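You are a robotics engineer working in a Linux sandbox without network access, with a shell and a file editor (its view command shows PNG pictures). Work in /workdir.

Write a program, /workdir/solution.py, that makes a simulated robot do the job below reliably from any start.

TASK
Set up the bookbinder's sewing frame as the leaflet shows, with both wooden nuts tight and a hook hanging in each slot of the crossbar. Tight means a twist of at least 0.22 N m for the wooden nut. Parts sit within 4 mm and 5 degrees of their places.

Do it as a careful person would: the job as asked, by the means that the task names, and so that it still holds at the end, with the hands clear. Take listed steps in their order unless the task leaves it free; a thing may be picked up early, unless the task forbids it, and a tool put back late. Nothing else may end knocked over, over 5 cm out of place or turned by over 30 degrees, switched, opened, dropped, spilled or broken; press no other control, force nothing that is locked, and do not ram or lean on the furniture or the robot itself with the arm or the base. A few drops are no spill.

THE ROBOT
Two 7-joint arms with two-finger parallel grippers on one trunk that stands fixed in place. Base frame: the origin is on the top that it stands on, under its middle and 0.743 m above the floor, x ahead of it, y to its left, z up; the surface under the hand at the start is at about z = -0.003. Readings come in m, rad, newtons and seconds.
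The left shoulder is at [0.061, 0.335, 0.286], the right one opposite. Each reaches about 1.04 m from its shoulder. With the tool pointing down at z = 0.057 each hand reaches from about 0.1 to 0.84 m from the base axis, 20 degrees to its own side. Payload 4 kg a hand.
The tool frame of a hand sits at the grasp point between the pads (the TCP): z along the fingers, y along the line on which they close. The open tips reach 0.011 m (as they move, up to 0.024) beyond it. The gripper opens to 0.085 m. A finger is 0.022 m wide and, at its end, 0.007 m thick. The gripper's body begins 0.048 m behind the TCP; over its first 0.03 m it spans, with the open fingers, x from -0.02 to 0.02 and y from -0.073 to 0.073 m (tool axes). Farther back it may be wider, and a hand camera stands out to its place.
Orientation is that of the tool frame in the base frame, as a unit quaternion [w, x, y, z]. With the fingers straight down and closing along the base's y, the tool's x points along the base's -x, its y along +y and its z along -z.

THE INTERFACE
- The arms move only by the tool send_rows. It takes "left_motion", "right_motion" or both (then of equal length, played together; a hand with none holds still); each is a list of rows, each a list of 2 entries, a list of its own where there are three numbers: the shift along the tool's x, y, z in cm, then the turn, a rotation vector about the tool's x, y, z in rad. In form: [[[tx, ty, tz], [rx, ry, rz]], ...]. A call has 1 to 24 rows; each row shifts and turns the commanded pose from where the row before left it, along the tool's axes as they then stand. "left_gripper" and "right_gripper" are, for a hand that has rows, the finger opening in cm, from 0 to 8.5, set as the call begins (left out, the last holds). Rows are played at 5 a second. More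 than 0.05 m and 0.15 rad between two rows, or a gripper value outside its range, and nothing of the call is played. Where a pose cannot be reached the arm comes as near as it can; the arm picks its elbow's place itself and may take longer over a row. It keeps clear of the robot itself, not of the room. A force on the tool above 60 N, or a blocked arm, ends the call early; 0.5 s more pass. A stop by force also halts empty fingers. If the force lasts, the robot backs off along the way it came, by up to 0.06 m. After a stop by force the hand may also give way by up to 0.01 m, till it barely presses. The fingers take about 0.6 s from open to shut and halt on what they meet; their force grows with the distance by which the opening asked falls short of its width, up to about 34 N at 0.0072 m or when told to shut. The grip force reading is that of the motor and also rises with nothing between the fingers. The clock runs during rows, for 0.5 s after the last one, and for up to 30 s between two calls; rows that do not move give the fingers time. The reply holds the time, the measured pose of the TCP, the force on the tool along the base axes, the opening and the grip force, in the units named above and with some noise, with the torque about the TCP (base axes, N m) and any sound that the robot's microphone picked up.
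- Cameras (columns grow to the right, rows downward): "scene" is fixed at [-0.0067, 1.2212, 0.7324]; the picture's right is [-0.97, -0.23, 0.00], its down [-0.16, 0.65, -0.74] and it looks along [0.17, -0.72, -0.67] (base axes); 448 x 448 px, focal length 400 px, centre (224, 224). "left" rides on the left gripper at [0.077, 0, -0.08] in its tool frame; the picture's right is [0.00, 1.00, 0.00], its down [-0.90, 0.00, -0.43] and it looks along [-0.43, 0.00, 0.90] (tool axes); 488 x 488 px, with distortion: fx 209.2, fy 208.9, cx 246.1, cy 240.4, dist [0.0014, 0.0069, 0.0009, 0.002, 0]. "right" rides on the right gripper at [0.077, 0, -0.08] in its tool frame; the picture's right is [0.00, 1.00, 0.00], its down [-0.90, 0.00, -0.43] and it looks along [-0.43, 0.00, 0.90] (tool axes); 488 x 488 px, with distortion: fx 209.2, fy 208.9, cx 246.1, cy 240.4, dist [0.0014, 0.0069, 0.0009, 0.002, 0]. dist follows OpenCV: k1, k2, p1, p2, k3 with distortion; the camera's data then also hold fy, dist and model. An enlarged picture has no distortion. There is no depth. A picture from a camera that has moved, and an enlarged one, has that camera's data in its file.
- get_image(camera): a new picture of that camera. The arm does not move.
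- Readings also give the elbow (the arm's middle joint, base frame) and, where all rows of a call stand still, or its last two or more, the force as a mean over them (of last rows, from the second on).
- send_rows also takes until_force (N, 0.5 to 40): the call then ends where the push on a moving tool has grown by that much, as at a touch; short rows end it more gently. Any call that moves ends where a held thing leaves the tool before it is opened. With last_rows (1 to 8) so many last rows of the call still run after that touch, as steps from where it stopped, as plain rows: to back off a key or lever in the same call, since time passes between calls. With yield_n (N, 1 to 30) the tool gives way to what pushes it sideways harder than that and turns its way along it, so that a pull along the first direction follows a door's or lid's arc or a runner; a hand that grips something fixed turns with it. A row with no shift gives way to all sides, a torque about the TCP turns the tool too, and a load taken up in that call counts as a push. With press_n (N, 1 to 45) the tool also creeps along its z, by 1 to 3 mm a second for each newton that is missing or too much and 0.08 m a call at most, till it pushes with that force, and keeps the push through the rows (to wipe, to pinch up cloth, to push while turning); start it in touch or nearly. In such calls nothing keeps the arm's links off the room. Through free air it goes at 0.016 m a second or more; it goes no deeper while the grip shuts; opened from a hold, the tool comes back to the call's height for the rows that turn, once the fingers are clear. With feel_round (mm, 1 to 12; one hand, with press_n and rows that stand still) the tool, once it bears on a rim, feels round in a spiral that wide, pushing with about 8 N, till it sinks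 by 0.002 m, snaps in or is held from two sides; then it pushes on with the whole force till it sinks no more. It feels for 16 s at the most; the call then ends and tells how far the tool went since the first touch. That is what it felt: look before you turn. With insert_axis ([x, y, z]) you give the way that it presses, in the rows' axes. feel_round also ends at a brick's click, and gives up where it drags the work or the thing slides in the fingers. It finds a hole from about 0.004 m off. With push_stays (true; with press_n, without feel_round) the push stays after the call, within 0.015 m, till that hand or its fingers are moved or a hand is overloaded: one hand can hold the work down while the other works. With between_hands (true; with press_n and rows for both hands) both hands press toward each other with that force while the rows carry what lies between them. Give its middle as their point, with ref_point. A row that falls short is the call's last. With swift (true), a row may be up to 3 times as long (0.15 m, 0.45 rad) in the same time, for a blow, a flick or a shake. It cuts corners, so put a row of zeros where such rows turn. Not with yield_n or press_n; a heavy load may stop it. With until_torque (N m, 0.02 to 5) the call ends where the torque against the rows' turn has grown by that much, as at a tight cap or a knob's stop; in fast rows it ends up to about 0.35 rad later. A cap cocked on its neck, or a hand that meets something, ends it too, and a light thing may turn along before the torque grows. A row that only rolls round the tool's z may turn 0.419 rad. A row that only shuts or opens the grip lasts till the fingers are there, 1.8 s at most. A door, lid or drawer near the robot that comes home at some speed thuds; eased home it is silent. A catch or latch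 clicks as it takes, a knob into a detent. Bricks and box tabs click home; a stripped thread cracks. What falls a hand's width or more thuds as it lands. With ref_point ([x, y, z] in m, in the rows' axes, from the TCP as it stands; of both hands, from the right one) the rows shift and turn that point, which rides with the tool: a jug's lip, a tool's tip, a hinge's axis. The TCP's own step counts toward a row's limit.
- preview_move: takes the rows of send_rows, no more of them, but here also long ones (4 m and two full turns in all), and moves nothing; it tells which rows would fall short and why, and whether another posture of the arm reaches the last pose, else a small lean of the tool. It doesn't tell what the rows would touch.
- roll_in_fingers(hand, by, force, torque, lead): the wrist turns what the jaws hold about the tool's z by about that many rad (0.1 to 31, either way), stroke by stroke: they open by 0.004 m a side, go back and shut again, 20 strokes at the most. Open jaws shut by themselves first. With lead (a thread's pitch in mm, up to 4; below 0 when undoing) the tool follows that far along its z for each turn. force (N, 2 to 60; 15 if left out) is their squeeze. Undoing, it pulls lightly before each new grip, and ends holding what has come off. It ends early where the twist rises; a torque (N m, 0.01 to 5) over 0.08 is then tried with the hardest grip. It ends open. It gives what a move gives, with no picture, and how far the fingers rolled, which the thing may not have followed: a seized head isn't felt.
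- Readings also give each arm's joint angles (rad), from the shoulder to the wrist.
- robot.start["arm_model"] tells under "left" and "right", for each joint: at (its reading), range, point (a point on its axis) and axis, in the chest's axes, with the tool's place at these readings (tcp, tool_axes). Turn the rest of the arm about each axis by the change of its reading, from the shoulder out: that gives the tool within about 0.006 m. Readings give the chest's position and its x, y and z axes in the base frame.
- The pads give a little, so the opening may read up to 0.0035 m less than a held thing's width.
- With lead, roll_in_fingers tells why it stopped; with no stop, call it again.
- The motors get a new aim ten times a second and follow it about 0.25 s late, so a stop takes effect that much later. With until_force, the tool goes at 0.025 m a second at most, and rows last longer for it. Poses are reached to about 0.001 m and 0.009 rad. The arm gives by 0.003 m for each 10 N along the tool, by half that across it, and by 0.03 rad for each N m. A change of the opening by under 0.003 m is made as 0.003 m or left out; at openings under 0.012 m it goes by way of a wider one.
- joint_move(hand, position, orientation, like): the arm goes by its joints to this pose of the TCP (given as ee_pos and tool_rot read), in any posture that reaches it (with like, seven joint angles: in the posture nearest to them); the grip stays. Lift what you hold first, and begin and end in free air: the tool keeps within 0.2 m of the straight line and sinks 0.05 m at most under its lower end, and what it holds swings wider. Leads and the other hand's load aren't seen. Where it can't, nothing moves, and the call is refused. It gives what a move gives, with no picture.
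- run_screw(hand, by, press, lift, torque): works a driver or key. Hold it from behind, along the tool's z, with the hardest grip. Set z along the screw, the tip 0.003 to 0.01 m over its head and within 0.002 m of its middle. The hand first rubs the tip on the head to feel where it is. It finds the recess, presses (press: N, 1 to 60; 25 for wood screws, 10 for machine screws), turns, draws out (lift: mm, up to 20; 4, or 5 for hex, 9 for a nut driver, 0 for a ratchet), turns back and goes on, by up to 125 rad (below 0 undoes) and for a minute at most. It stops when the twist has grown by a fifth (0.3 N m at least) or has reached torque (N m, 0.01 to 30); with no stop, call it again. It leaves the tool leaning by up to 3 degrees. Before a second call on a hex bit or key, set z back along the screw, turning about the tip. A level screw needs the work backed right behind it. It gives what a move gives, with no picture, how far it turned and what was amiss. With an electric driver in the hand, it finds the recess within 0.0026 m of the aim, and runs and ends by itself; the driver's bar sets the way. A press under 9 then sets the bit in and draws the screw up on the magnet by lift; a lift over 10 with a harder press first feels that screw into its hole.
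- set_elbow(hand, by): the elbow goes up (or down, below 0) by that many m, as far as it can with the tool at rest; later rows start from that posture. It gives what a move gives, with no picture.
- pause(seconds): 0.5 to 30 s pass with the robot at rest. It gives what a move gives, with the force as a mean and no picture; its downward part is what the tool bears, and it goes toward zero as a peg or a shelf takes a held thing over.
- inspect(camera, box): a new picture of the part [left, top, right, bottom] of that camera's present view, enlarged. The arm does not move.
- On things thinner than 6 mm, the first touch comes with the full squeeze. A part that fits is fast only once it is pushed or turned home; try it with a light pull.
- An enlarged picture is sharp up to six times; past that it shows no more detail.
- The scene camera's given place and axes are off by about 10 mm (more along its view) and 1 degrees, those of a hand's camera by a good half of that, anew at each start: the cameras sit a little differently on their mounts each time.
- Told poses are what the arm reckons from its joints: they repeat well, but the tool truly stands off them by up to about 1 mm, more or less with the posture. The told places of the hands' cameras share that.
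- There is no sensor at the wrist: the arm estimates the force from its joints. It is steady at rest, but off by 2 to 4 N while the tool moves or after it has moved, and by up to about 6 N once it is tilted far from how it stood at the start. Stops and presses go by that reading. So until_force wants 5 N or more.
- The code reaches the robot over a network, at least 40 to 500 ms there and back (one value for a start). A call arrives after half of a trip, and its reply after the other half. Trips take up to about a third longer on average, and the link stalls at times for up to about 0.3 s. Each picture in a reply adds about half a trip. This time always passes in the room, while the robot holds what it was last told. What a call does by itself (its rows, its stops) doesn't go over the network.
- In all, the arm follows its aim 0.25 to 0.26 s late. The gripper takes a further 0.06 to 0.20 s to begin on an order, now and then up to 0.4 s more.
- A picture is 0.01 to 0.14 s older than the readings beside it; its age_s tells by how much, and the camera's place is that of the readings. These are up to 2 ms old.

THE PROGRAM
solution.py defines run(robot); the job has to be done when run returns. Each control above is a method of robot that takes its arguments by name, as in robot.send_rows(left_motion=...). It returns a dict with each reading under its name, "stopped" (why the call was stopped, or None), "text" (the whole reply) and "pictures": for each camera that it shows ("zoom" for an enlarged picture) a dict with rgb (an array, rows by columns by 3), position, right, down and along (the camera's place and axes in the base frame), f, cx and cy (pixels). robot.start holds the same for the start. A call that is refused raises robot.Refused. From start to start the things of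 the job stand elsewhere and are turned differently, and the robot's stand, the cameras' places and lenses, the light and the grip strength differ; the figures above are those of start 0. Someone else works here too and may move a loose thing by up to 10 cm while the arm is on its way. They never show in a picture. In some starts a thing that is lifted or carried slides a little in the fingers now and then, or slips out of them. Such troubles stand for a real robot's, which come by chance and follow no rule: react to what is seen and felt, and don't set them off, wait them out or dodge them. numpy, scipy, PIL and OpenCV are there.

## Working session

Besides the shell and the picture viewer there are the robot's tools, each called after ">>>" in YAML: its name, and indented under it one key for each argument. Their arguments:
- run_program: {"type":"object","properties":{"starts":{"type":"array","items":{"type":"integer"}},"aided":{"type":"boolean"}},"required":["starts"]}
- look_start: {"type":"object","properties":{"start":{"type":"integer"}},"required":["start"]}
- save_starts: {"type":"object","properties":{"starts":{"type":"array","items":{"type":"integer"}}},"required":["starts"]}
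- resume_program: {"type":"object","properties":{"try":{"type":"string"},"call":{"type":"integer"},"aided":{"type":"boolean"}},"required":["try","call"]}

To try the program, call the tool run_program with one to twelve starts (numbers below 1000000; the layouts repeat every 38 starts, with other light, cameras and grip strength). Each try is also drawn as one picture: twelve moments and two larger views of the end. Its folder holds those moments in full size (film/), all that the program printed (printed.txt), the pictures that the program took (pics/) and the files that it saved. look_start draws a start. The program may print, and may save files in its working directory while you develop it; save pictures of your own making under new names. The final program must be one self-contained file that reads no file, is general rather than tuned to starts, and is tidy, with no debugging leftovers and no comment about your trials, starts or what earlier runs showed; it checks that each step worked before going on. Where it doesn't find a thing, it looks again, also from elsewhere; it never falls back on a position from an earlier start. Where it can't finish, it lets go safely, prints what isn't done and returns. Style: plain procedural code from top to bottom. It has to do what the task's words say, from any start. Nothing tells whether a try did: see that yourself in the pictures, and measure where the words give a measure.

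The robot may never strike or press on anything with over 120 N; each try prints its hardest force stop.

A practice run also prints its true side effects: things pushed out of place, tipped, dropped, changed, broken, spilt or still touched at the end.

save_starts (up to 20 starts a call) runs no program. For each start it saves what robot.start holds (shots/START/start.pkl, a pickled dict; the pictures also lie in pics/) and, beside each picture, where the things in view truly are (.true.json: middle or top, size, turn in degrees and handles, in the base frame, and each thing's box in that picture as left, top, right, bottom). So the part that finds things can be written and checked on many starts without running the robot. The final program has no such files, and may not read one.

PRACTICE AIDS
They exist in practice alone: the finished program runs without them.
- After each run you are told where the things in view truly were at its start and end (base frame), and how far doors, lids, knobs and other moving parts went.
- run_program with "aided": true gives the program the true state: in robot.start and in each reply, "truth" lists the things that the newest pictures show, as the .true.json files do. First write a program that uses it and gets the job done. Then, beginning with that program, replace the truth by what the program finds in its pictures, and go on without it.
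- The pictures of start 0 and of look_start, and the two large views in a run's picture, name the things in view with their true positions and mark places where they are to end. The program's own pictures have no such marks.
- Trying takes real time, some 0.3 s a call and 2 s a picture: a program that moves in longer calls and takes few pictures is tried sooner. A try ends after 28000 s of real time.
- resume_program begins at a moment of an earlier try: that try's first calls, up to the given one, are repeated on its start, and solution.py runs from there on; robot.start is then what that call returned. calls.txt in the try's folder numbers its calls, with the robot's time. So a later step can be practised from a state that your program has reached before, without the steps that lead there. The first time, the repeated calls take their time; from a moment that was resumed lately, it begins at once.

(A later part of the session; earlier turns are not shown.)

View /tmp/a.png

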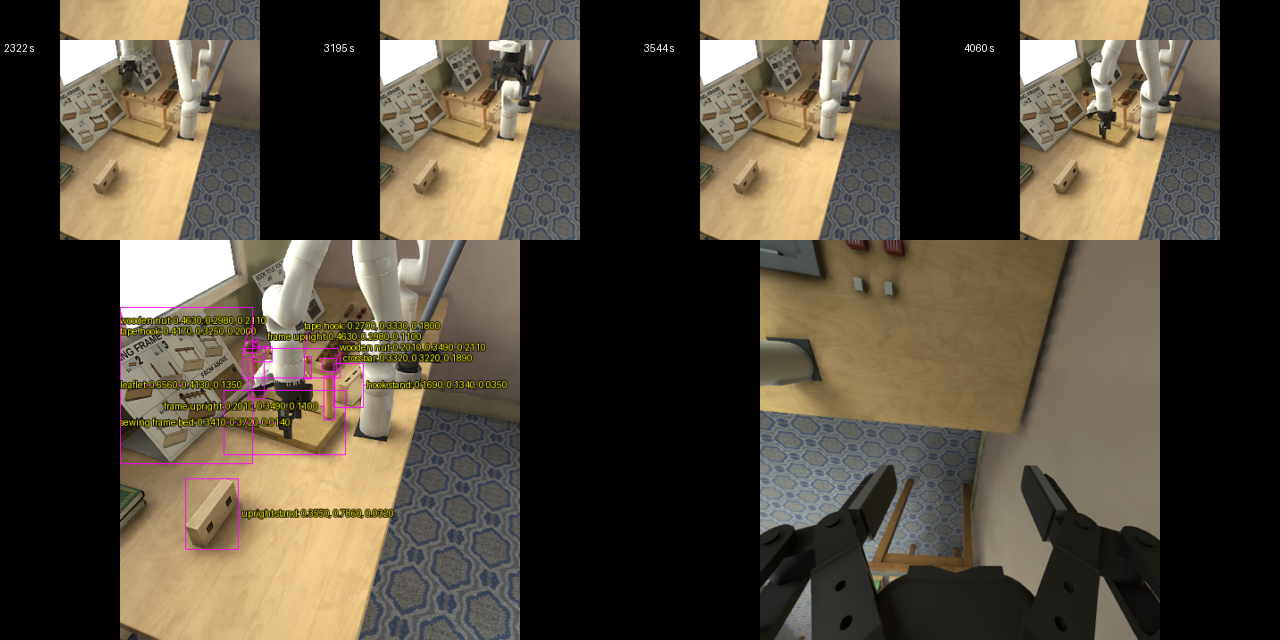

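```bash
cd /workdir; wc -l src/*.py; cat src/f_do.py
```

```text
  325 src/a_base.py
  256 src/b_see.py
  185 src/c_parts.py
  301 src/d_find.py
  164 src/e_plan.py
  513 src/f_do.py
 1744 total


# ---------------------------------------------------------------- looking closely

CLOSE_UPS = {"upright": [[0, 0, 0.185, 0.04], [0, 0, 0.02, 0.04]], "crossbar": [[0, 0, 0.02, 0.09]],
             "nut": [[0, 0, 0.012, 0.04]], "hook": [[0, 0, -0.015, 0.05]]}
CLOSE_REACHES = (0.008, 0.006, 0.004, 0.002, 0.001)
LEAST_SUPPORT = {"bed": 0.5, "upright": 0.5, "crossbar": 0.5, "nut": 0.5, "hook": 0.58}


def close_ups(part):
    return moved(part.pose, np.array(CLOSE_UPS[part.kind]) * job.scale)


def blindness(tools, balls):
    """How often a part comes between one of these balls and the camera, at each of these tool poses."""
    eyes = (tools @ CAMERA)[:, :3, 3]
    return sum(hides(part.kind, part.pose, ball[:3], eyes, 0.012) for part in job.parts for ball in np.array(balls))


def look_twice(hand, tool, balls):
    """Goes beside a tool pose and then to it; returns pictures of balls and of the held part from both places."""
    part, pictures = job.held[hand], []
    sides = tool @ shift(y=np.array([-0.07, 0.07]))
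    cost = crowding_aloft(hand, posture(hand, sides), 0.06) + blindness(sides, balls)
    cost[np.abs(posture(hand, sides) - posture(hand, tool)).max(1) > 1] = np.inf
    for move, pose in (travel, sides[cost.argmin()] if np.isfinite(cost.min()) else tool), (slide, tool):
        move(hand, pose)
        pictures += look(hand, np.vstack([close_ups(part), balls]) if part else balls)
    return pictures


def look_from(views, costs, balls):
    """Pictures of balls from one of the cheapest of these tool poses, not always the same; none if none is free."""
    costs, options = costs + 3 * blindness(views, balls) + job.random.random(len(views)), []
    for hand in SIDE:
        total = costs + crowding_aloft(hand, posture(hand, views), 0.06, both_arms=False)
        options.append((total.min() + 0.5 * job.parked[hand], hand, views[total.argmin()]))
    cost, hand, view = min(options, key=lambda option: option[0])
    if np.isinf(cost):
        return []
    park(OTHER[hand])
    return look_twice(hand, view, balls)


def look_at(part, balls):
    """Pictures of balls from over a part."""
    tools, costs = grasps(part.kind, part.pose)
    distances = np.array([[0.09], [0.13], [0.19]])
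    views = drawn_back(tools, part.kind, part.pose, distances).reshape(-1, 4, 4)
    return look_from(views, (costs + 2 * np.abs(tilt_of(tools)) + 20 * distances).ravel(), balls)


def look_at_bow(hook):
    """Pictures of a hanging hook from so low that its bow shows under the crossbar."""
    yaws, tilts, distances = grid((np.arange(4) + 0.5) * np.pi / 2, [-0.5, -0.7, -0.9, -1.05], [0.17, 0.2]).T
    eyes = hook.pose @ turn("z", yaws) @ shift(-distances, 0, 0.18 * distances)
    return look_from(eyes @ downward(0, tilts) @ inv(CAMERA), 10 * distances, close_ups(hook))


def measure_spin(part, pictures, name, span):
    """Finds how a round part is turned about its axis, by edges that look alike every span."""
    place, poses = part.pose[:3, 3], part.pose @ turn("z", -span / 2) @ turns(round(span / 0.26), span)
    best_fit(part, poses, pictures, [0.0007, 0.0007, 0, 0, 0, 0, 0.12, 0], (0.003, 0.002, 0.001, 0.0005), [name])
    part.pose[:3, 3] = place


def brassiness(colours, thickness):
    """From -1 to 1, how much each pixel looks like brass wire: yellower than its background, or a small white glint."""
    patch = np.uint8(np.clip(80 * (colours - 2.45), 0, 255))
    excess = np.float32(patch) - cv2.medianBlur(patch, 5 * thickness + 1)
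    spots = cv2.morphologyEx(patch[..., 1], cv2.MORPH_TOPHAT, cv2.getStructuringElement(cv2.MORPH_ELLIPSE, (thickness + 9,) * 2))
    glint = 2 * np.min([excess[..., 1], spots, patch[..., 1] - 228.0], 0)
    return np.clip(np.maximum(excess @ [0.5, 0.5, -1], glint) / 10 - 1, -1, 1)


def measure_bow(part, pictures, size=240, thickness=16, play=10):
    """Finds how a hook is turned about its shank: its wire has to cover what looks like brass."""
    poses, scores, pixel = part.pose @ turns(360), np.zeros(360), WIRE_THICKNESS * job.scale / thickness
    wires = apply(poses, WIRE * job.scale)
    middle, span = wires.mean((0, 1)), (np.arange(size) - size / 2) * pixel
    for picture in [picture for picture in pictures if picture.focal[0] > 1.4 * pictures[0].focal[0]]:
        eye = picture.pose[:3, 3]
        sight = middle - eye
        across = unit(np.cross(part.pose[:3, 2], sight))
        axes = np.stack([across, np.cross(unit(sight), across)])
        pixels = project(picture, middle + span[:, None] * axes[0] + span[:, None, None] * axes[1])
        contrast = np.float32(brassiness(log_colours(picture, pixels), thickness) * sample(picture.past_palm, pixels))
        outlines = ((wires - eye) @ axes.T) * (sight @ sight) / ((wires - eye) @ sight)[..., None] / pixel + size / 2 - play
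        for k, points in enumerate(outlines):
            mask = cv2.polylines(np.zeros((size - 2 * play,) * 2, np.uint8), [np.int32(16 * points)], False, 255, thickness - 1, cv2.LINE_AA, 4)
            scores[k] += cv2.matchTemplate(contrast, np.float32(mask), cv2.TM_CCORR).max()
    part.pose = poses[gaussian_filter1d(scores, 2, mode="wrap").argmax()]


def measure(part, poses, pictures, leeway, axes=None):
    """Fits a part to close pictures, then its finer edges; returns the support."""
    hung = part.kind == "hook" and all(map(stands, poses)) and not hand_with(part)
    names = [part.kind] + ["shank"] * (part.kind == "hook" and not hung)
    support = best_fit(part, poses, pictures, leeway, CLOSE_REACHES, names, axes)
    if part.kind == "hook" and lies(part.pose) and not hand_with(part):  # its bow may have passed for its knob
        swapped = part.pose @ sized(shift(z=-0.037)) @ turn("x", np.pi)
        support = best_fit(part, [part.pose, swapped], pictures, leeway, CLOSE_REACHES, names)
    if part.kind == "crossbar":
        fit(part, pictures, np.multiply(leeway, 0.5), (0.002, 0.001), ["crossbar", "chamfers"], axes)
    elif part.kind == "upright" and not part.seat:
        measure_spin(part, pictures, "tenon", np.pi / 2)
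    elif hung and not part.seat:
        measure_spin(part, pictures, "rail", np.pi)
    elif part.kind == "hook" and not hung:
        measure_bow(part, pictures)
    return support


def measure_resting(part, pictures, poses=None, rise=0.003):
    """Measures a part that rests on something, starting from each of poses if any; tells whether it is there."""
    before = part.pose
    poses = [before] if poses is None else poses
    lean = 0.12 if len(poses) > 1 else 0.04 * (abs(before[2, 2]) < 0.9999)
    leeway = [0.005, 0.005, rise, lean * (part.kind != "crossbar"), lean, 0.02 if part.seat else 0.1, 0, 0]
    if measure(part, poses, pictures, leeway, shift(*middle_of(part)) @ turn("z", heading(before[:3, 0]))) < LEAST_SUPPORT[part.kind]:
        part.pose = before
        return False
    slant = np.cross(part.pose[:3, 2], [0, 0, np.sign(part.pose[2, 2])])
    if norm(slant) < (0.03 if part.kind == "crossbar" else 0.12):
        part.pose = motion([*middle_of(part), *slant]) @ shift(*-middle_of(part)) @ part.pose
    return True


def measure_held(hand, pictures):
    """Measures how the part sits in the fingers, where it may have slid and turned; tells whether it was seen."""
    part, tool = job.held[hand], tool_now(hand)
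    carried = [SimpleNamespace(**{**vars(p), "pose": tool @ inv(p.tool) @ p.pose, "tool": tool}) for p in pictures]
    pads = tool @ shift(z=tip_length(opening_now(hand)) - PAD) @ turn("y", -tilt_of(tool))
    drops, tilts = grid(np.arange(0, 0.04 if part.kind == "upright" else 0.016, 0.008), [0, -0.08, 0.08, -0.16, 0.16]).T
    poses = shift(z=-drops) @ pads @ turn("y", tilts) @ inv(pads) @ tool @ part.in_hand
    leeway = [0.001 if part.kind == "hook" else 0.003, 0.0005, 0.004, 0.004, 0.03, 0.004, 0, 0]
    seen = measure(part, poses, carried, leeway, pads) >= LEAST_SUPPORT[part.kind]
    if seen:
        part.in_hand = inv(tool) @ part.pose
    part.pose = tool @ part.in_hand
    return seen


def measure_base(base, pictures):
    """Measures the bed or the seated crossbar."""
    before = base.pose
    support = measure(base, [before], pictures, [0.004, 0.004, 0.002, 0, 0, 0.02, 0, 0])
    after, base.pose = base.pose, before
    if support < LEAST_SUPPORT[base.kind]:
        job.bed_missed = base is job.bed
        raise Trouble(f"the {base.kind} is not where it was")
    along = (inv(before) @ after)[0, 3]
    if base.kind == "crossbar" and abs(along) < 0.003:  # the ends of its slots are vague, so the looks are averaged
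        after = after @ shift(-0.6 * along)
    relocate(base, after)


def lose(part):
    """Forgets a part, so that it is sought anew around where it last was."""
    job.parts = [other for other in job.parts if other is not part]
    job.held = {hand: None if held is part else held for hand, held in job.held.items()}
    job.lost_at, job.in_vain = middle_of(part)[:2], 0


def confirm(part, pictures):
    """Checks that a part is where it was put, if need be from elsewhere."""
    if not (measure_resting(part, pictures) or measure_resting(part, look_at(part, close_ups(part)))):
        lose(part)
        raise Trouble(f"the {part.kind} is not where it was put")


def check_from(hand, tool, part):
    """Confirms a part from this tool pose; a hook is measured together with its slot."""
    base = part.seat.base if part.seat and part.kind == "hook" else None
    pictures = look_twice(hand, tool, np.vstack([close_ups(each) for each in (part, base) if each]))
    if base:
        measure_base(base, pictures)
    confirm(part, pictures)


def examine(kind):
    """Looks closely at what may be the missing parts of a kind; tells whether none is missing any more."""
    if len(parts_of(kind)) < COUNT[kind]:
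        for part, poses in [(part, poses) for part, poses in suspects(kind) if is_wanted(part)][:4]:
            if is_wanted(part):
                job.doubts.append(part.pose[:3, 3])
                pictures = look_at(part, [[*middle_of(part), 0.12 if kind in SPINE else 0.055]])
                if measure_resting(part, pictures, poses, 0.006) and is_wanted(part):
                    add_part(part)
    return len(parts_of(kind)) == COUNT[kind]


def seek(kind):
    """Maps the table anew to find missing parts, first only around where one was lost."""
    if job.lost_at is None or job.in_vain:
        survey()
    else:
        survey(job.lost_at, 0.38)
    if not examine(kind):
        raise Trouble(f"one {kind} is not to be seen")


# ---------------------------------------------------------------- handling the parts

SEARCH = np.array([[0, 0, 0], [0, 0, 1], [0, 0, -1], [0, 1, 0], [0, -1, 0], [1, 0, 0], [-1, 0, 0]])
YAW_STEP = {"upright": 0.04, "crossbar": 0.012, "nut": 0.0, "hook": 0.12}
TURNING_FREELY, TIGHT, MOST_TWIST = 0.07, 0.25, 0.5  # N m


def pick_up(part, seat):
    """Goes over a part, measures it, grips it so that it can reach the seat, and lifts it; returns the hand."""
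    measured = False
    for _ in range(4):
        cost, hand, grasp = plan_move(part, part.pose, seat)
        if np.isinf(cost):
            raise Trouble(f"no grasp takes the {part.kind} to its place")
        hover = drawn_back(grasp, part.kind, part.pose)
        change = inv(job.aim[hand]) @ hover
        if measured and norm(change[:3, 3]) < 0.025 and norm(rotation_vector(change)) < 0.45:
            break
        park(OTHER[hand])
        measured = measure_resting(part, look_twice(hand, hover, close_ups(part)))
        if not measured:
            job.doubts.append(part.pose[:3, 3])
            lose(part)
            raise Trouble(f"the {part.kind} is not where it was")
    else:
        raise Trouble(f"the {part.kind} keeps moving")
    width, in_hand, middle = grip_width(part.kind, part.pose), inv(grasp) @ part.pose, middle_of(part)
    if abs(in_hand[1, 2]) > 0.7:
        width = SOLIDS[part.kind][-1][1] * job.scale
    part.tried.append(grasp)
    slide(hand, hover, **{hand + "_gripper": 100 * (width + SPARE)})
    if slide(hand, grasp, 0.005, until_force=7) and tool_now(hand)[2, 3] > grasp[2, 3] + 0.003:
        raise Trouble(f"the fingers met something on their way to the {part.kind}")
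    if not measure_resting(part, look(hand, close_ups(part)), rise=0) or norm(middle_of(part) - middle) > 0.004:
        raise Trouble(f"the {part.kind} is not between the fingers")
    set_grip(hand, 0)
    if not -0.005 < opening_now(hand) - width < 0.002:
        raise Trouble(f"the fingers missed the {part.kind}")
    job.held[hand], part.in_hand, part.width, part.setbacks = part, in_hand, width, 0
    if slide(hand, shift(z=0.02) @ hover, 0.01):
        raise Trouble(f"lifting the {part.kind} was stopped: {job.reading['stopped']}")
    return hand


def line_up(hand, seat, goal):
    """Measures the held part and its seat, from beside goal and from above it; returns the goal as it then is."""
    part = job.held[hand]
    above = shift(z=seat.entry + 0.05) @ goal @ inv(part.in_hand)
    mouth = [*goal[:2, 3], seat.base.pose[2, 3] if seat.base is job.bed else goal[2, 3], 0.2 if part.kind == "crossbar" else 0.05]
    pictures = look_twice(hand, above, [mouth])
    if not measure_held(hand, pictures) and seat.base:
        raise Trouble(f"the {part.kind} is not to be seen in the fingers")
    if seat.base:
        measure_base(seat.base, pictures)
    return goals_of(seat)[nearest(goals_of(seat), part.pose)]


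def lower(hand, seat, goal):
    """Lowers the held part toward goal, truing its line on the way; returns how far it stops above goal.

    Where it meets the rim, it is lifted again and tried a little to each side.
    """
    part, correction = job.held[hand], np.zeros(2)
    tip = np.array([[0, 0, -seat.entry * (part.kind == "hook")]])
    for height in seat.entry + np.array([0.024, 0.016, 0.009, 0.004]):
        slide(hand, shift(*correction, height) @ goal @ inv(part.in_hand), 0.015)
        correction += (apply(goal, tip) - apply(part.pose, tip))[0, :2]
    for x, y, yaw in SEARCH * [0.0015, 0.0015, YAW_STEP[part.kind]]:
        tool = shift(*correction) @ goal @ shift(x, y) @ turn("z", yaw) @ inv(part.in_hand)
        slide(hand, shift(z=height) @ tool, 0.003)
        slide(hand, shift(z=-0.003) @ tool, 0.003, until_force=6.5)
        short = tool_now(hand)[2, 3] - tool[2, 3]
        if short < seat.proud + 0.003:
            slide(hand, shift(z=short + 0.001) @ tool)
            break
        height = min(short, seat.entry) + 0.005
    return short


def let_go(hand, part):
    """Opens the fingers, lifts them off the part and checks where it stays."""
    set_grip(hand, part.width + SPARE)
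    slide(hand, shift(z=HOVER + max(part_balls(part)[:, 2].max() - job.aim[hand][2, 3], 0)) @ job.aim[hand], 0.015)
    set_grip(hand, WIDE_OPEN)
    check_from(hand, job.aim[hand], part)


def put_down(hand, seat):
    """Carries the held part over its seat, measures both, lowers it home and lets go."""
    part = job.held[hand]
    part.setbacks += 1
    for _ in range(4):
        tools = goals_of(seat) @ inv(part.in_hand)
        costs = carrying_costs(part, seat) + 0.3 * norm(rotation_vector(inv(tools) @ job.aim[hand]), axis=1)
        if np.isinf(costs.min()):
            raise Trouble(f"the {part.kind} cannot reach its place as it is held")
        goal = line_up(hand, seat, goals_of(seat)[costs.argmin()])
        if norm(rotation_vector(inv(goal) @ part.pose)) < 0.15:
            short = lower(hand, seat, goal)
            if short < seat.proud + 0.003:
                break
            slide(hand, shift(z=seat.entry + 0.025 - short) @ job.aim[hand], 0.01)
    else:
        raise Trouble(f"the {part.kind} does not go in")
    part.pose = goals_of(seat)[0] if part.kind == "crossbar" else shift(z=short * (part.kind == "nut")) @ goal
    job.held[hand], part.seat, part.setbacks = None, seat if seat.base else None, 0
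    part.fallen, part.done = part.fallen or lies(goal), bool(part.seat) and part.kind not in FINISH
    let_go(hand, part)


def set_aside(hand):
    spares = sorted(spare_seats(job.held[hand]), key=lambda spare: plan_for(job.held[hand], spare))
    if not spares:
        raise Trouble(f"there is no room to set the {job.held[hand].kind} down")
    put_down(hand, spares[0])


def twist_now(hand):
    return job.reading[hand + "_moment"][2]


def let_nut_go(hand):
    """Opens the fingers at rest; returns the twist that they had held, which is free of the reading's drift."""
    play(hand, [STILL, STILL])
    held = twist_now(hand)
    set_grip(hand, WIDTH["nut"] * job.scale + SPARE)
    job.aim[hand] = tool_now(hand)
    return held - twist_now(hand)


def turn_back(hand, stroke):
    follow(hand, stroke[:nearest(stroke, job.aim[hand]) + 1:2][::-1], swift=True)


def greatest_twist(hand, nut, stroke):
    """Grips the nut anew and turns it on in small steps, up to a firm twist; returns the twist that it stood."""
    turn_back(hand, stroke)
    idle, twists = twist_now(hand), []
    set_grip(hand, 0)
    for pose in nut.pose @ turn("z", -0.06 * np.arange(1, 14)) @ inv(nut.pose) @ stroke[0]:
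        follow(hand, [pose])
        twists.append(twist_now(hand))
        if twists[-1] - idle > MOST_TWIST:
            break
    let_nut_go(hand)
    return max(twists) - max(idle, twist_now(hand))


def reach_for(part, clockwise=True):
    """Brings open fingers round a seated part; returns the hand and the tool poses of a stroke that turns it."""
    (hand, stroke), before = plan_turning(part), part.pose
    stroke = stroke if clockwise else stroke[::-1]
    park(OTHER[hand])
    check_from(hand, shift(z=HOVER) @ stroke[0], part)
    stroke = shift(*(part.pose - before)[:2, 3]) @ stroke
    park(OTHER[hand])
    travel(hand, shift(z=HOVER) @ stroke[0])
    set_grip(hand, part.width + SPARE)
    if slide(hand, stroke[0], 0.005, until_force=7) and tool_now(hand)[2, 3] > stroke[0, 2, 3] + 0.003:
        raise Trouble(f"the fingers met something on their way to the {part.kind}")
    return hand, stroke


def tighten(nut):
    """Turns a nut down stroke by stroke, until it stands a tight twist three times running."""
    hand, stroke = reach_for(nut)
    sinking = shift(z=-np.arange(len(stroke)) * TURN_STEP * PITCH / (2 * np.pi)) @ stroke
    for strokes in range(int(50 / TURN_STEP / (len(stroke) - 1)) + 3):
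        set_grip(hand, 0)
        stopped = follow(hand, sinking[1:], until_torque=MOST_TWIST)
        resists = let_nut_go(hand) > TURNING_FREELY or stopped
        tight = resists and all(greatest_twist(hand, nut, stroke) > TIGHT for _ in range(3))
        if tight:
            break
        turn_back(hand, stroke)
    for other in parts_of("nut"):  # running one nut down may work the other loose
        other.done = other.done and strokes < 3
    nut.pose = goals_of(nut.seat)[0]
    let_go(hand, nut)
    nut.done = tight and nut.pose[2, 3] < goals_of(nut.seat)[0, 2, 3] + 0.004
    if not nut.done:
        raise Trouble("the nut does not come tight")


def set_true(hook):
    """Looks at a hanging hook from the side, then turns and slides it to the middle of its slot unless it is there."""
    pictures, place = look_at_bow(hook), hook.pose[:3, 3]
    if measure_resting(hook, pictures):
        measure_bow(hook, pictures)
        hook.pose[:3, 3] = place
    offset = inv(goals_of(hook.seat)[0]) @ hook.pose
    angle, hook.setbacks = heading(offset[:3, 0]), hook.setbacks + 1
    hook.done = max(abs(offset[0, 3]) / 0.0005, abs(angle) / 0.01) < 3.5 + hook.setbacks
    if hook.done:
        return
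    hand, stroke = reach_for(hook, clockwise=angle > 0)
    set_grip(hand, 0)
    angles = np.unique(np.minimum(TURN_STEP * np.arange(len(stroke)), abs(angle))) * -np.sign(angle)
    poses = shift(*(goals_of(hook.seat)[0] - hook.pose)[:2, 3]) @ hook.pose @ turn("z", angles)
    if follow(hand, shift(z=0.002) @ poses @ inv(hook.pose) @ stroke[0], until_force=12):
        raise Trouble("the hook sticks in its slot")
    slide(hand, shift(z=-0.002) @ job.aim[hand])
    hook.pose = poses[-1]
    let_go(hand, hook)


FINISH = {"nut": tighten, "hook": set_true}


# ---------------------------------------------------------------- the job

def open_seats():
    """The empty seats of the leaflet's next step."""
    bar = next(iter(parts_of("crossbar")), None)
    steps = [("upright", job.bed, shift(POST_X, 0, -TENON)), ("crossbar", job.bed, shift([0], 0, SHOULDER_HEIGHT - TENON)),
             ("nut", bar, shift(POST_X, 0, BAR_HEIGHT)), ("hook", bar, shift(SLOT_X, 0, BAR_HEIGHT))]
    for kind, base, poses in steps:
        taken = [part.seat.pose for part in parts_of(kind) if part.seat]
        seats = [new_seat(kind, base, pose) for pose in sized(poses) if all(norm(pose - other) > 0.02 for other in taken)]
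        if seats:
            return seats
    return []


def all_in_place():
    """Looks over the finished frame; a hook that has shifted since it was set true is no longer done."""
    pictures = look_at(parts_of("crossbar")[0], [])
    for part in parts_of("nut") + parts_of("hook"):
        place = part.pose[:2, 3]
        confirm(part, pictures)
        part.done = part.kind == "nut" or norm(part.pose[:2, 3] - place) < 0.0025
    return all(part.done for part in job.parts)


def next_step():
    """Does the next thing that the job needs; returns False once all is done and checked."""
    if job.bed is None or job.bed_missed:
        job.bed_missed = False
        survey()
        find_bed()
        take_stock()
        for kind in COUNT:
            examine(kind)
        return True
    for part in job.parts:
        if part.seat and not part.done:
            FINISH[part.kind](part)
            return True
    seats = open_seats()
    if not seats:
        return not all_in_place()
    loose = [part for part in parts_of(seats[0].kind) if not part.seat]
    held = [part for part in loose if hand_with(part)]
    if held and held[0].setbacks > 2:
        set_aside(hand_with(held[0]))
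    elif not held and len(loose) < len(seats):
        seek(seats[0].kind)
    else:
        in_a_seat = [part for part in loose for seat in seats if norm((goals_of(seat)[0] - part.pose)[:3, 3]) < 0.03]
        moves = [(part, seat_for(part, seat)) for part in held or in_a_seat or loose for seat in seats]
        cost, part, seat = min(((plan_for(*move), *move) for move in moves), key=lambda option: option[0])
        if np.isinf(cost):
            seat = spare_seat(part, seat)
        put_down(hand_with(part) or pick_up(part, seat), seat)
    return True


def back_off():
    """After trouble: takes the hands from the work, upward or along the fingers."""
    for hand in SIDE:
        if job.held[hand] is None and job.reading[hand + "_finger_force"] > 5:
            set_grip(hand, opening_now(hand) + SPARE)
        steps = np.linspace(0, HOVER, 8)
        poses = np.vstack([job.aim[hand] @ shift(z=-steps * (job.held[hand] is None)), shift(z=steps) @ job.aim[hand]])
        cost = crowding(hand, posture(hand, poses), opening_now(hand), 0.04, load_balls(hand), [job.held[hand]])
        slide(hand, poses[cost.argmin() if np.isfinite(cost.min()) else -1], 0.015)
        if job.held[hand] is None:
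            set_grip(hand, WIDE_OPEN)


def clear_hands():
    for hand in SIDE:
        if job.held[hand]:
            set_aside(hand)
        park(hand)


def persist(step, most):
    """Repeats a step until it has nothing left to do, backing off after each trouble."""
    troubled = False
    for _ in range(most):
        try:
            if troubled:
                back_off()
            troubled = False
            if not step():
                return
        except Exception as trouble:  # a refused call or a fit that breaks down is met like any other trouble
            print("Trouble:", trouble)
            troubled = True


def run(robot):
    begin(robot)
    persist(next_step, 40)
    persist(clear_hands, 3)
    for kind, count in COUNT.items():
        done = sum(part.done for part in parts_of(kind))
        if done < count:
            print(f"Not done: {count - done} of {count} {kind}(s) not fitted")
```

```bash
cd /workdir; cat src/d_find.py
```

```text
# ---------------------------------------------------------------- finding a part

def overhead(points):
    """Log colours relative to the table at a level 2-D array of points, blended from the pictures above them."""
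    ground = np.c_[job.ground.data, np.full(job.ground.n, job.table)]
    total, weights = np.zeros(points.shape), 1e-9
    for picture in job.pictures:
        pixels = project(picture, ground[norm(ground[:, :2] - picture.pose[:2, 3], axis=1) < 0.45])
        table = log_colours(picture, pixels)[sample(picture.free, pixels) > 0]
        if len(table):
            pixels = project(picture, points)
            weight = (sample(picture.free, pixels) * unit(picture.pose[:3, 3] - points)[..., 2] ** 12)[..., None]
            total, weights = total + (log_colours(picture, pixels) - np.median(table, 0)) * weight, weights + weight
    return (total / weights).astype(np.float32)


def new_chart(height):
    """The table from above: its colours at this height, how high things rise, and where it is bare."""
    corner = job.ground.mins
    points = plane(*(np.arange(low, high, CELL) for low, high in zip(corner, job.ground.maxes)), job.table + height)
    colours, relief = overhead(points), np.full(points.shape[:2], -1, np.float32)
    cells = np.clip((job.cloud[:, :2] - corner) / CELL, 0, np.array(relief.shape) - 1).astype(int)
    np.maximum.at(relief, tuple(cells.T), job.cloud[:, 2] - job.table)
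    bare = ((job.ground.query(points[..., :2], distance_upper_bound=0.012)[0] < 1)
            & (np.ptp(cv2.blur(colours, (5, 5)), axis=-1) < 0.2) & (np.abs(colours[..., 1]) < 0.5))
    return SimpleNamespace(corner=corner, colours=colours, relief=cv2.dilate(relief, np.ones((13, 13))), bare=np.float32(bare))


def look_up(chart, image, spots, places):
    """What an image of the chart shows at places that are given relative to level poses."""
    points = apply(spots, np.pad(places * job.scale, ((0, 0), (0, 1))))[..., :2]
    return sample(image, np.float32((points - chart.corner) / CELL)[..., ::-1])


def circle(radius, count):
    return radius * turn("z", np.arange(count) * 2 * np.pi / count)[:, :2, 0]


# Weights of red, green and blue; places seen from above that are dark in that mix; places that are light.
MARKS = {
    "bed": ([0.4, 0.4, 0.2], grid([-0.135, -0.085, -0.04, 0, 0.04, 0.085, 0.135], [0]),
            np.vstack([grid([-0.135, -0.08, 0, 0.08, 0.135], [-0.02, 0.02]), grid([-0.156, -0.115, 0.115, 0.156], [0])])),
    "crossbar": ([0.4, 0.4, 0.2], grid(POST_X + SLOT_X, [0]),
                 np.vstack([grid(SLOT_X, [-0.01, 0.01]), grid([-0.1, -0.032, 0.032, 0.1], [0])])),
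    "nut": ([-0.6, 1.4, 0], np.vstack([[0, 0], circle(0.013, 8)]), circle(0.031, 16)),
    "hook": ([-0.5, -0.5, 1], np.vstack([[0, 0], circle(0.005, 4)]), circle(0.018, 10)),
}
BESIDE = grid([-0.035, 0, 0.035], [-0.035, 0.035])


def marked_spots(chart, kind):
    """Level poses on the table, scored by how well the part's dark and light marks show there."""
    mix, dark, light = MARKS[kind]
    image = chart.colours @ np.float32(mix)
    smooth = cv2.GaussianBlur(image, (0, 0), 5 if kind == "nut" else 2.5)
    pits = np.argwhere((smooth == cv2.erode(smooth, np.ones((5, 5)))) & (smooth < cv2.blur(image, (31, 31)) - 0.06))
    seeds = shift(*(chart.corner + CELL * (pits[:, None] + grid([-1, 0, 1], [-1, 0, 1])).reshape(-1, 2)).T, job.table)
    variants = turns(1 if kind in ("nut", "hook") else 520) @ shift(-dark[0, 0] * job.scale)
    scores = [np.sort(look_up(chart, image, seeds @ variant, light), 1)[:, 1:len(light) // 2].mean(1)
              - look_up(chart, image, seeds @ variant, dark).max(1) for variant in variants]
    return seeds @ variants[np.argmax(scores, 0)], np.max(scores, 0)


def places_as_high(chart, low, high):
    cells = 2 * np.argwhere((chart.relief[::2, ::2] > low) & (chart.relief[::2, ::2] < high))
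    return shift(*(chart.corner + CELL * cells).T, job.table)


def standing_spots(chart, kind):
    """Level poses on the table, scored for a standing upright: clear edges on both flanks of a plain body."""
    spots = places_as_high(chart, 0.03, 0.4)
    edges = np.array([[0, 0, z, 0, 0, 1, 0] for z in np.linspace(0.05, 0.155, 6)])
    total, count = np.zeros(len(spots)), np.zeros(len(spots))
    for picture in job.pictures:
        seen = (sample(picture.free, project(picture, apply(spots, edges[[0, -1], :3]))) > 0).all(1)
        centres, _, across, pixel = outline(picture, spots[seen], edges)
        offsets = 0.012 * job.scale * np.array([-1, -1, -0.3, 0.3, 1, 1]) + pixel * [-1.3, 1.3, 0, 0, -1.3, 1.3]
        colours = log_colours(picture, project(picture, centres[:, :, None] + across[:, :, None] * offsets[..., None]))
        left, right = (np.sort(norm(colours[:, :, k] - colours[:, :, k + 1], axis=-1), 1)[:, 1:4].mean(1) for k in (0, 4))
        mottle = norm(np.diff(colours[:, :, 2:4].mean(2), 2, axis=1), axis=-1).mean(1)
        total[seen] += np.sqrt(np.minimum(left, 0.3) * np.minimum(right, 0.3)) - 0.5 * mottle
        count += seen
    return spots, 3 * total / (count + 2)


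def lying_spots(chart, kind):
    """Level poses on the table, scored for a lying upright: one hue along its body, and others all round it."""
    spots, variants, scores = places_as_high(chart, 0.018, 0.075), turns(72), []
    hues = cv2.GaussianBlur(chart.colours - 0.85 * chart.colours.mean(-1, keepdims=True), (0, 0), 1)
    body = grid([-0.055, -0.03, 0, 0.03, 0.055, 0.092], [0])
    around = np.vstack([grid([-0.045, 0, 0.045], [-0.019, 0.019]), grid([0.1], [-0.014, 0.014]), grid([-0.115, 0.128], [0])])
    for variant in variants:
        own, others = (look_up(chart, hues, spots @ variant, places) for places in (body, around))
        hue = own.mean(1, keepdims=True)
        scores.append(np.sort(norm(others - hue, axis=-1), 1)[:, :3].mean(1) - 1.5 * norm(own - hue, axis=-1).mean(1))
    return spots @ variants[np.argmax(scores, 0)], 3 * np.max(scores, 0)


def turns(count, span=2 * np.pi):
    return turn("z", np.arange(count) * span / count)


def new_rest(search, pose, top, tries=turns(1), edges=()):
    """A way to rest: how to search, the pose over a spot, the height, what the spot leaves open, more edges."""
    return SimpleNamespace(search=search, pose=pose, top=top, tries=tries, edges=edges)


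LYING = turn("y", np.pi / 2)
RESTS = {
    "bed": [new_rest(marked_spots, shift(z=BED_HEIGHT), BED_HEIGHT, turns(2))],
    "crossbar": [new_rest(marked_spots, shift(), BAR_HEIGHT)],
    "upright": [new_rest(standing_spots, shift(), UPRIGHT_HEIGHT),
                new_rest(lying_spots, shift(-0.1, 0, RADIUS["upright"]) @ LYING, 0.02,
                         np.vstack([turns(2) @ shift(x) for x in (-0.016, -0.004, 0.008)]))],
    "nut": [new_rest(marked_spots, shift(), 0.022)],
    "hook": [new_rest(marked_spots, shift(z=STAND_HEIGHT), STAND_HEIGHT + 0.013, turns(8, np.pi), ["rail"]),
             new_rest(marked_spots, shift(-MIDDLE["hook"], 0, RADIUS["hook"]) @ LYING, 0.012, turns(16), ["shank"])],
}
COUNT = {"crossbar": 1, "upright": 2, "nut": 2, "hook": 3}
SPINE = {"crossbar": grid(np.linspace(-0.145, 0.145, 15), [0], [0]), "upright": grid([0], [0], np.linspace(-0.09, 0.094, 10))}


def peaks(poses, scores, count):
    chosen = []
    while len(chosen) < count and scores.max(initial=0) > 0:
        chosen.append((poses[scores.argmax()], scores.max()))
        scores = np.where(norm(poses[:, :2, 3] - chosen[-1][0][:2, 3], axis=1) < 0.025, 0, scores)
    return chosen


def best_fit(part, poses, *how):
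    """Fits a part from each of these poses, keeps the best fit and returns its support."""
    results = []
    for part.pose in poses:
        results.append((fit(part, *how), part.pose))
    support, part.pose = max(results, key=lambda result: result[0])
    return support


def views_of(pose):
    """The map's nearest pictures that show this place."""
    pictures = [p for p in job.pictures if sample(p.free, project(p, pose[None, :3, 3]))[0]]
    return sorted(pictures, key=lambda picture: norm(picture.pose[:2, 3] - pose[:2, 3]))[:8]


def candidates(kind, count, rests):
    """What may be parts of this kind in the map's pictures, with a merit for each; best first."""
    found = []
    for rest in rests:
        chart = new_chart(rest.top * job.scale if rest.top < 0.1 else 0)
        spots, scores = rest.search(chart, kind)
        rise = look_up(chart, chart.relief, spots, np.zeros((1, 2)))[:, 0]
        likely = 1 + (np.abs(rise - rest.top * job.scale) < 0.025 + 0.12 * rest.top)
        if job.bed:
            likely = likely * np.interp(norm((spots - job.bed.pose)[:, :2, 3], axis=1), [0.7, 1.1], [1, 0.2])
        if kind in ("nut", "upright"):
            likely = likely * (0.25 + 0.75 * look_up(chart, chart.bare, spots, BESIDE).mean(1))
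        for spot, score in peaks(spots, scores * likely / 2, count):
            part = new_part(kind, spot @ sized(rest.pose))
            support = best_fit(part, spot @ sized(rest.tries @ rest.pose), views_of(part.pose),
                               [0.005, 0.005, 0.002, 0, 0, 0.1, 0, 0], (0.01, 0.006, 0.003), (kind, *rest.edges))
            found.append((support + min(score, 0.4), part))
    return sorted(found, key=lambda entry: -entry[0])


def change_in(picture, old):
    """How much each pixel differs from an old picture taken at the same place, from 0 to 1; known parts don't count."""
    bare = np.float32(np.dstack([clear_of(old, job.first_places, 0.012)] * 3))
    around = cv2.GaussianBlur(log_colours(old) * bare, (0, 0), 8) / (cv2.GaussianBlur(bare, (0, 0), 8) + 1e-9)
    background = np.where(bare, log_colours(old), around)
    points = apply(picture.pose, 0.5 * sight_lines(picture))
    pixels = np.float32(np.indices(picture.free.shape).T) + project(old, points) - project(picture, points)
    difference = cv2.GaussianBlur(log_colours(picture) - sample(background, pixels), (0, 0), 1)
    change = norm(difference - 0.7 * difference.mean(-1, keepdims=True) - 0.3 * np.median(difference), axis=-1)
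    known = np.vstack([TRUNK_BALLS, *map(part_balls, job.parts)])
    weight = (0.6 + 0.4 * bare[..., 0]) * picture.free * sample(old.free, pixels) * clear_of(picture, known, 0.008)
    return weight * change / (change + 0.3)


def floor_under(points):
    """The height of the bed or else the table under each point."""
    on_bed = np.abs(apply(inv(job.bed.pose), points)[..., :2] / job.scale + [0, 0.049]) < [0.17, 0.095]
    return np.where(on_bed.all(-1), job.bed.pose[2, 3], job.table)


def changed_places(kind, count):
    """The poses of a part that best account for what has changed since the first map, each with a score."""
    centres, radius = SPINE.get(kind, np.zeros((1, 3))) * job.scale, BALLS[kind][0, 3] * job.scale
    random, changes = np.random.default_rng(0), []
    for picture in job.pictures:
        for old in job.first_pictures:
            if old is not picture and norm(old.pose - picture.pose) < 0.04:
                near, far = (cv2.GaussianBlur(change_in(picture, old), (0, 0), gain * radius) for gain in (200, 600))
                changes.append((picture, np.sqrt(np.maximum(near - 0.7 * far, 0)) * picture.free))

    def change_at(points):
        pixels = [project(picture, points) for picture, _ in changes]
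        return (sum(sample(change, at) for (_, change), at in zip(changes, pixels))
                / sum((sample(picture.free, at) for (picture, _), at in zip(changes, pixels)), 1.0))

    def poses_at(states):
        x, y, z, yaw, tilt = states.T
        poses = shift(x, y) @ turn("z", yaw) @ turn("y", tilt * (kind in SPINE))
        places = apply(poses, centres)
        return shift(z=(floor_under(places) - places[..., 2]).max(1) + 0.8 * radius + np.abs(z)) @ poses

    if len(changes) < 2:
        return []
    seeds = grid(*(np.arange(low, high, 0.008) for low, high in zip(job.ground.mins, job.ground.maxes)), [0, 0.03, 0.06])
    scores = change_at(seeds + np.outer(floor_under(seeds) + 0.01, [0, 0, 1]))
    states = np.c_[seeds[np.argsort(-scores)[:2000]], random.uniform(0, 2 * np.pi, 2000), random.choice([0, np.pi / 2], 2000)]
    scores = np.full(len(states), -1.0)
    for spread in np.geomspace(1, 0.1, 60):
        trials = states + spread * random.normal(size=states.shape) * (random.random(states.shape) < 0.4) * [0.02, 0.02, 0.02, 0.5, 0.2]
        tried = change_at(apply(poses_at(trials), centres)).mean(1) - np.abs(trials[:, 2])
        states, scores = np.where((tried > scores)[:, None], trials, states), np.maximum(tried, scores)
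    return [(pose @ shift(z=-MIDDLE[kind] * job.scale), score) for pose, score in peaks(poses_at(states), scores, count)]


def relocate(base, pose):
    """Gives a part a new pose; what is built on it goes along."""
    for part in job.parts:
        if part.seat and part.seat.base is base:
            relocate(part, pose @ inv(base.pose) @ part.pose)
    base.pose = pose


def find_bed():
    """Finds the bed, and with it the size of the kit and the height of the table."""
    found = []
    for size in (0.93, 0.975, 1.025, 1.07):
        job.scale = size
        for _, bed in candidates("bed", 2, RESTS["bed"]):
            job.scale = size
            support = fit(bed, views_of(bed.pose), [0.005, 0.005, 0.005, 0, 0, 0.03, 0, 0.03], (0.008, 0.004, 0.003), ["bed"])
            found.append((support, job.scale, bed))
    support, job.scale, bed = max(found, key=lambda entry: entry[0], default=(0, 1.0, None))
    if support < 0.8:
        raise Trouble("the bed is not to be seen")
    job.bed, job.table = job.bed or bed, bed.pose[2, 3] - BED_HEIGHT * job.scale
    relocate(job.bed, bed.pose)
    rebuild_map()


def parts_of(kind):
    return [part for part in job.parts if part.kind == kind]


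def is_wanted(part):
    """Tells whether a part of this kind is missing and nothing known is in this one's place."""
    known = cKDTree(np.vstack([TRUNK_BALLS, *map(part_balls, job.parts)])[:, :3])
    return len(parts_of(part.kind)) < COUNT[part.kind] and np.quantile(known.query(part_balls(part)[:, :3])[0], 0.15) > 0.018


def add_part(part):
    """From now on the part is an obstacle by its own shape, no longer by the map."""
    part.fallen = not stands(part.pose)
    job.parts.append(part)
    job.erased.append(part_balls(part)[:, :3])
    if job.pictures is job.first_pictures:
        job.first_places = np.vstack([job.first_places, part_balls(part)])
    rebuild_map()


def take_stock():
    """Notes the parts that plainly show in the first map."""
    for kind, count in COUNT.items():
        for merit, part in candidates(kind, count + 5, RESTS[kind][:1]):
            if merit > 0.75 and is_wanted(part):
                add_part(part)


def tumbles(kind, pose):
    """The poses in which a part may have come to rest about here."""
    middle = shift(z=MIDDLE[kind] * job.scale)
    if kind == "crossbar":
        x, y, yaw = grid(np.linspace(-0.03, 0.03, 5), [-0.012, 0, 0.012], [-0.06, 0.06]).T
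        return pose @ shift(x, y) @ turn("z", yaw)
    if kind == "upright":
        ends, slides = grid([0] if stands(pose) else [0, np.pi], np.linspace(-0.024, 0.024, 5)).T
        return pose @ middle @ turn("y", ends) @ shift(z=slides) @ inv(middle)
    attitudes = [turns(count) @ turn("y", tilt) for tilt, count in ((0, 1), (0.8, 12), (1.5, 20), (2.3, 8), (np.pi, 1))]
    return shift(*(pose @ middle)[:3, 3]) @ np.vstack(attitudes) @ inv(middle)


def unlikeliness(part):
    """Counts against a suspect that its place was looked at before, or is far from where a part was lost."""
    away = 0 if job.lost_at is None else max(norm(middle_of(part)[:2] - job.lost_at) - 0.2, 0)
    return 0.5 * away + 0.3 * sum(norm(part.pose[:3, 3] - spot) < 0.02 for spot in job.doubts)


def suspects(kind):
    """What may be a missing part, each with the poses that it may have; likeliest first."""
    changes = changed_places(kind, 4)
    found = [(0.4 + 2 * score, new_part(kind, pose), tumbles(kind, pose)) for pose, score in changes]
    for merit, part in candidates(kind, 12, RESTS[kind]):
        merit += max([score for pose, score in changes if norm((pose - part.pose)[:3, 3]) < 0.03], default=0)
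        found.append((merit, part, part.pose[None] if stands(part.pose) and kind != "nut" else tumbles(kind, part.pose)))
    return [entry[1:] for entry in sorted(found, key=lambda entry: unlikeliness(entry[1]) - entry[0])]
```

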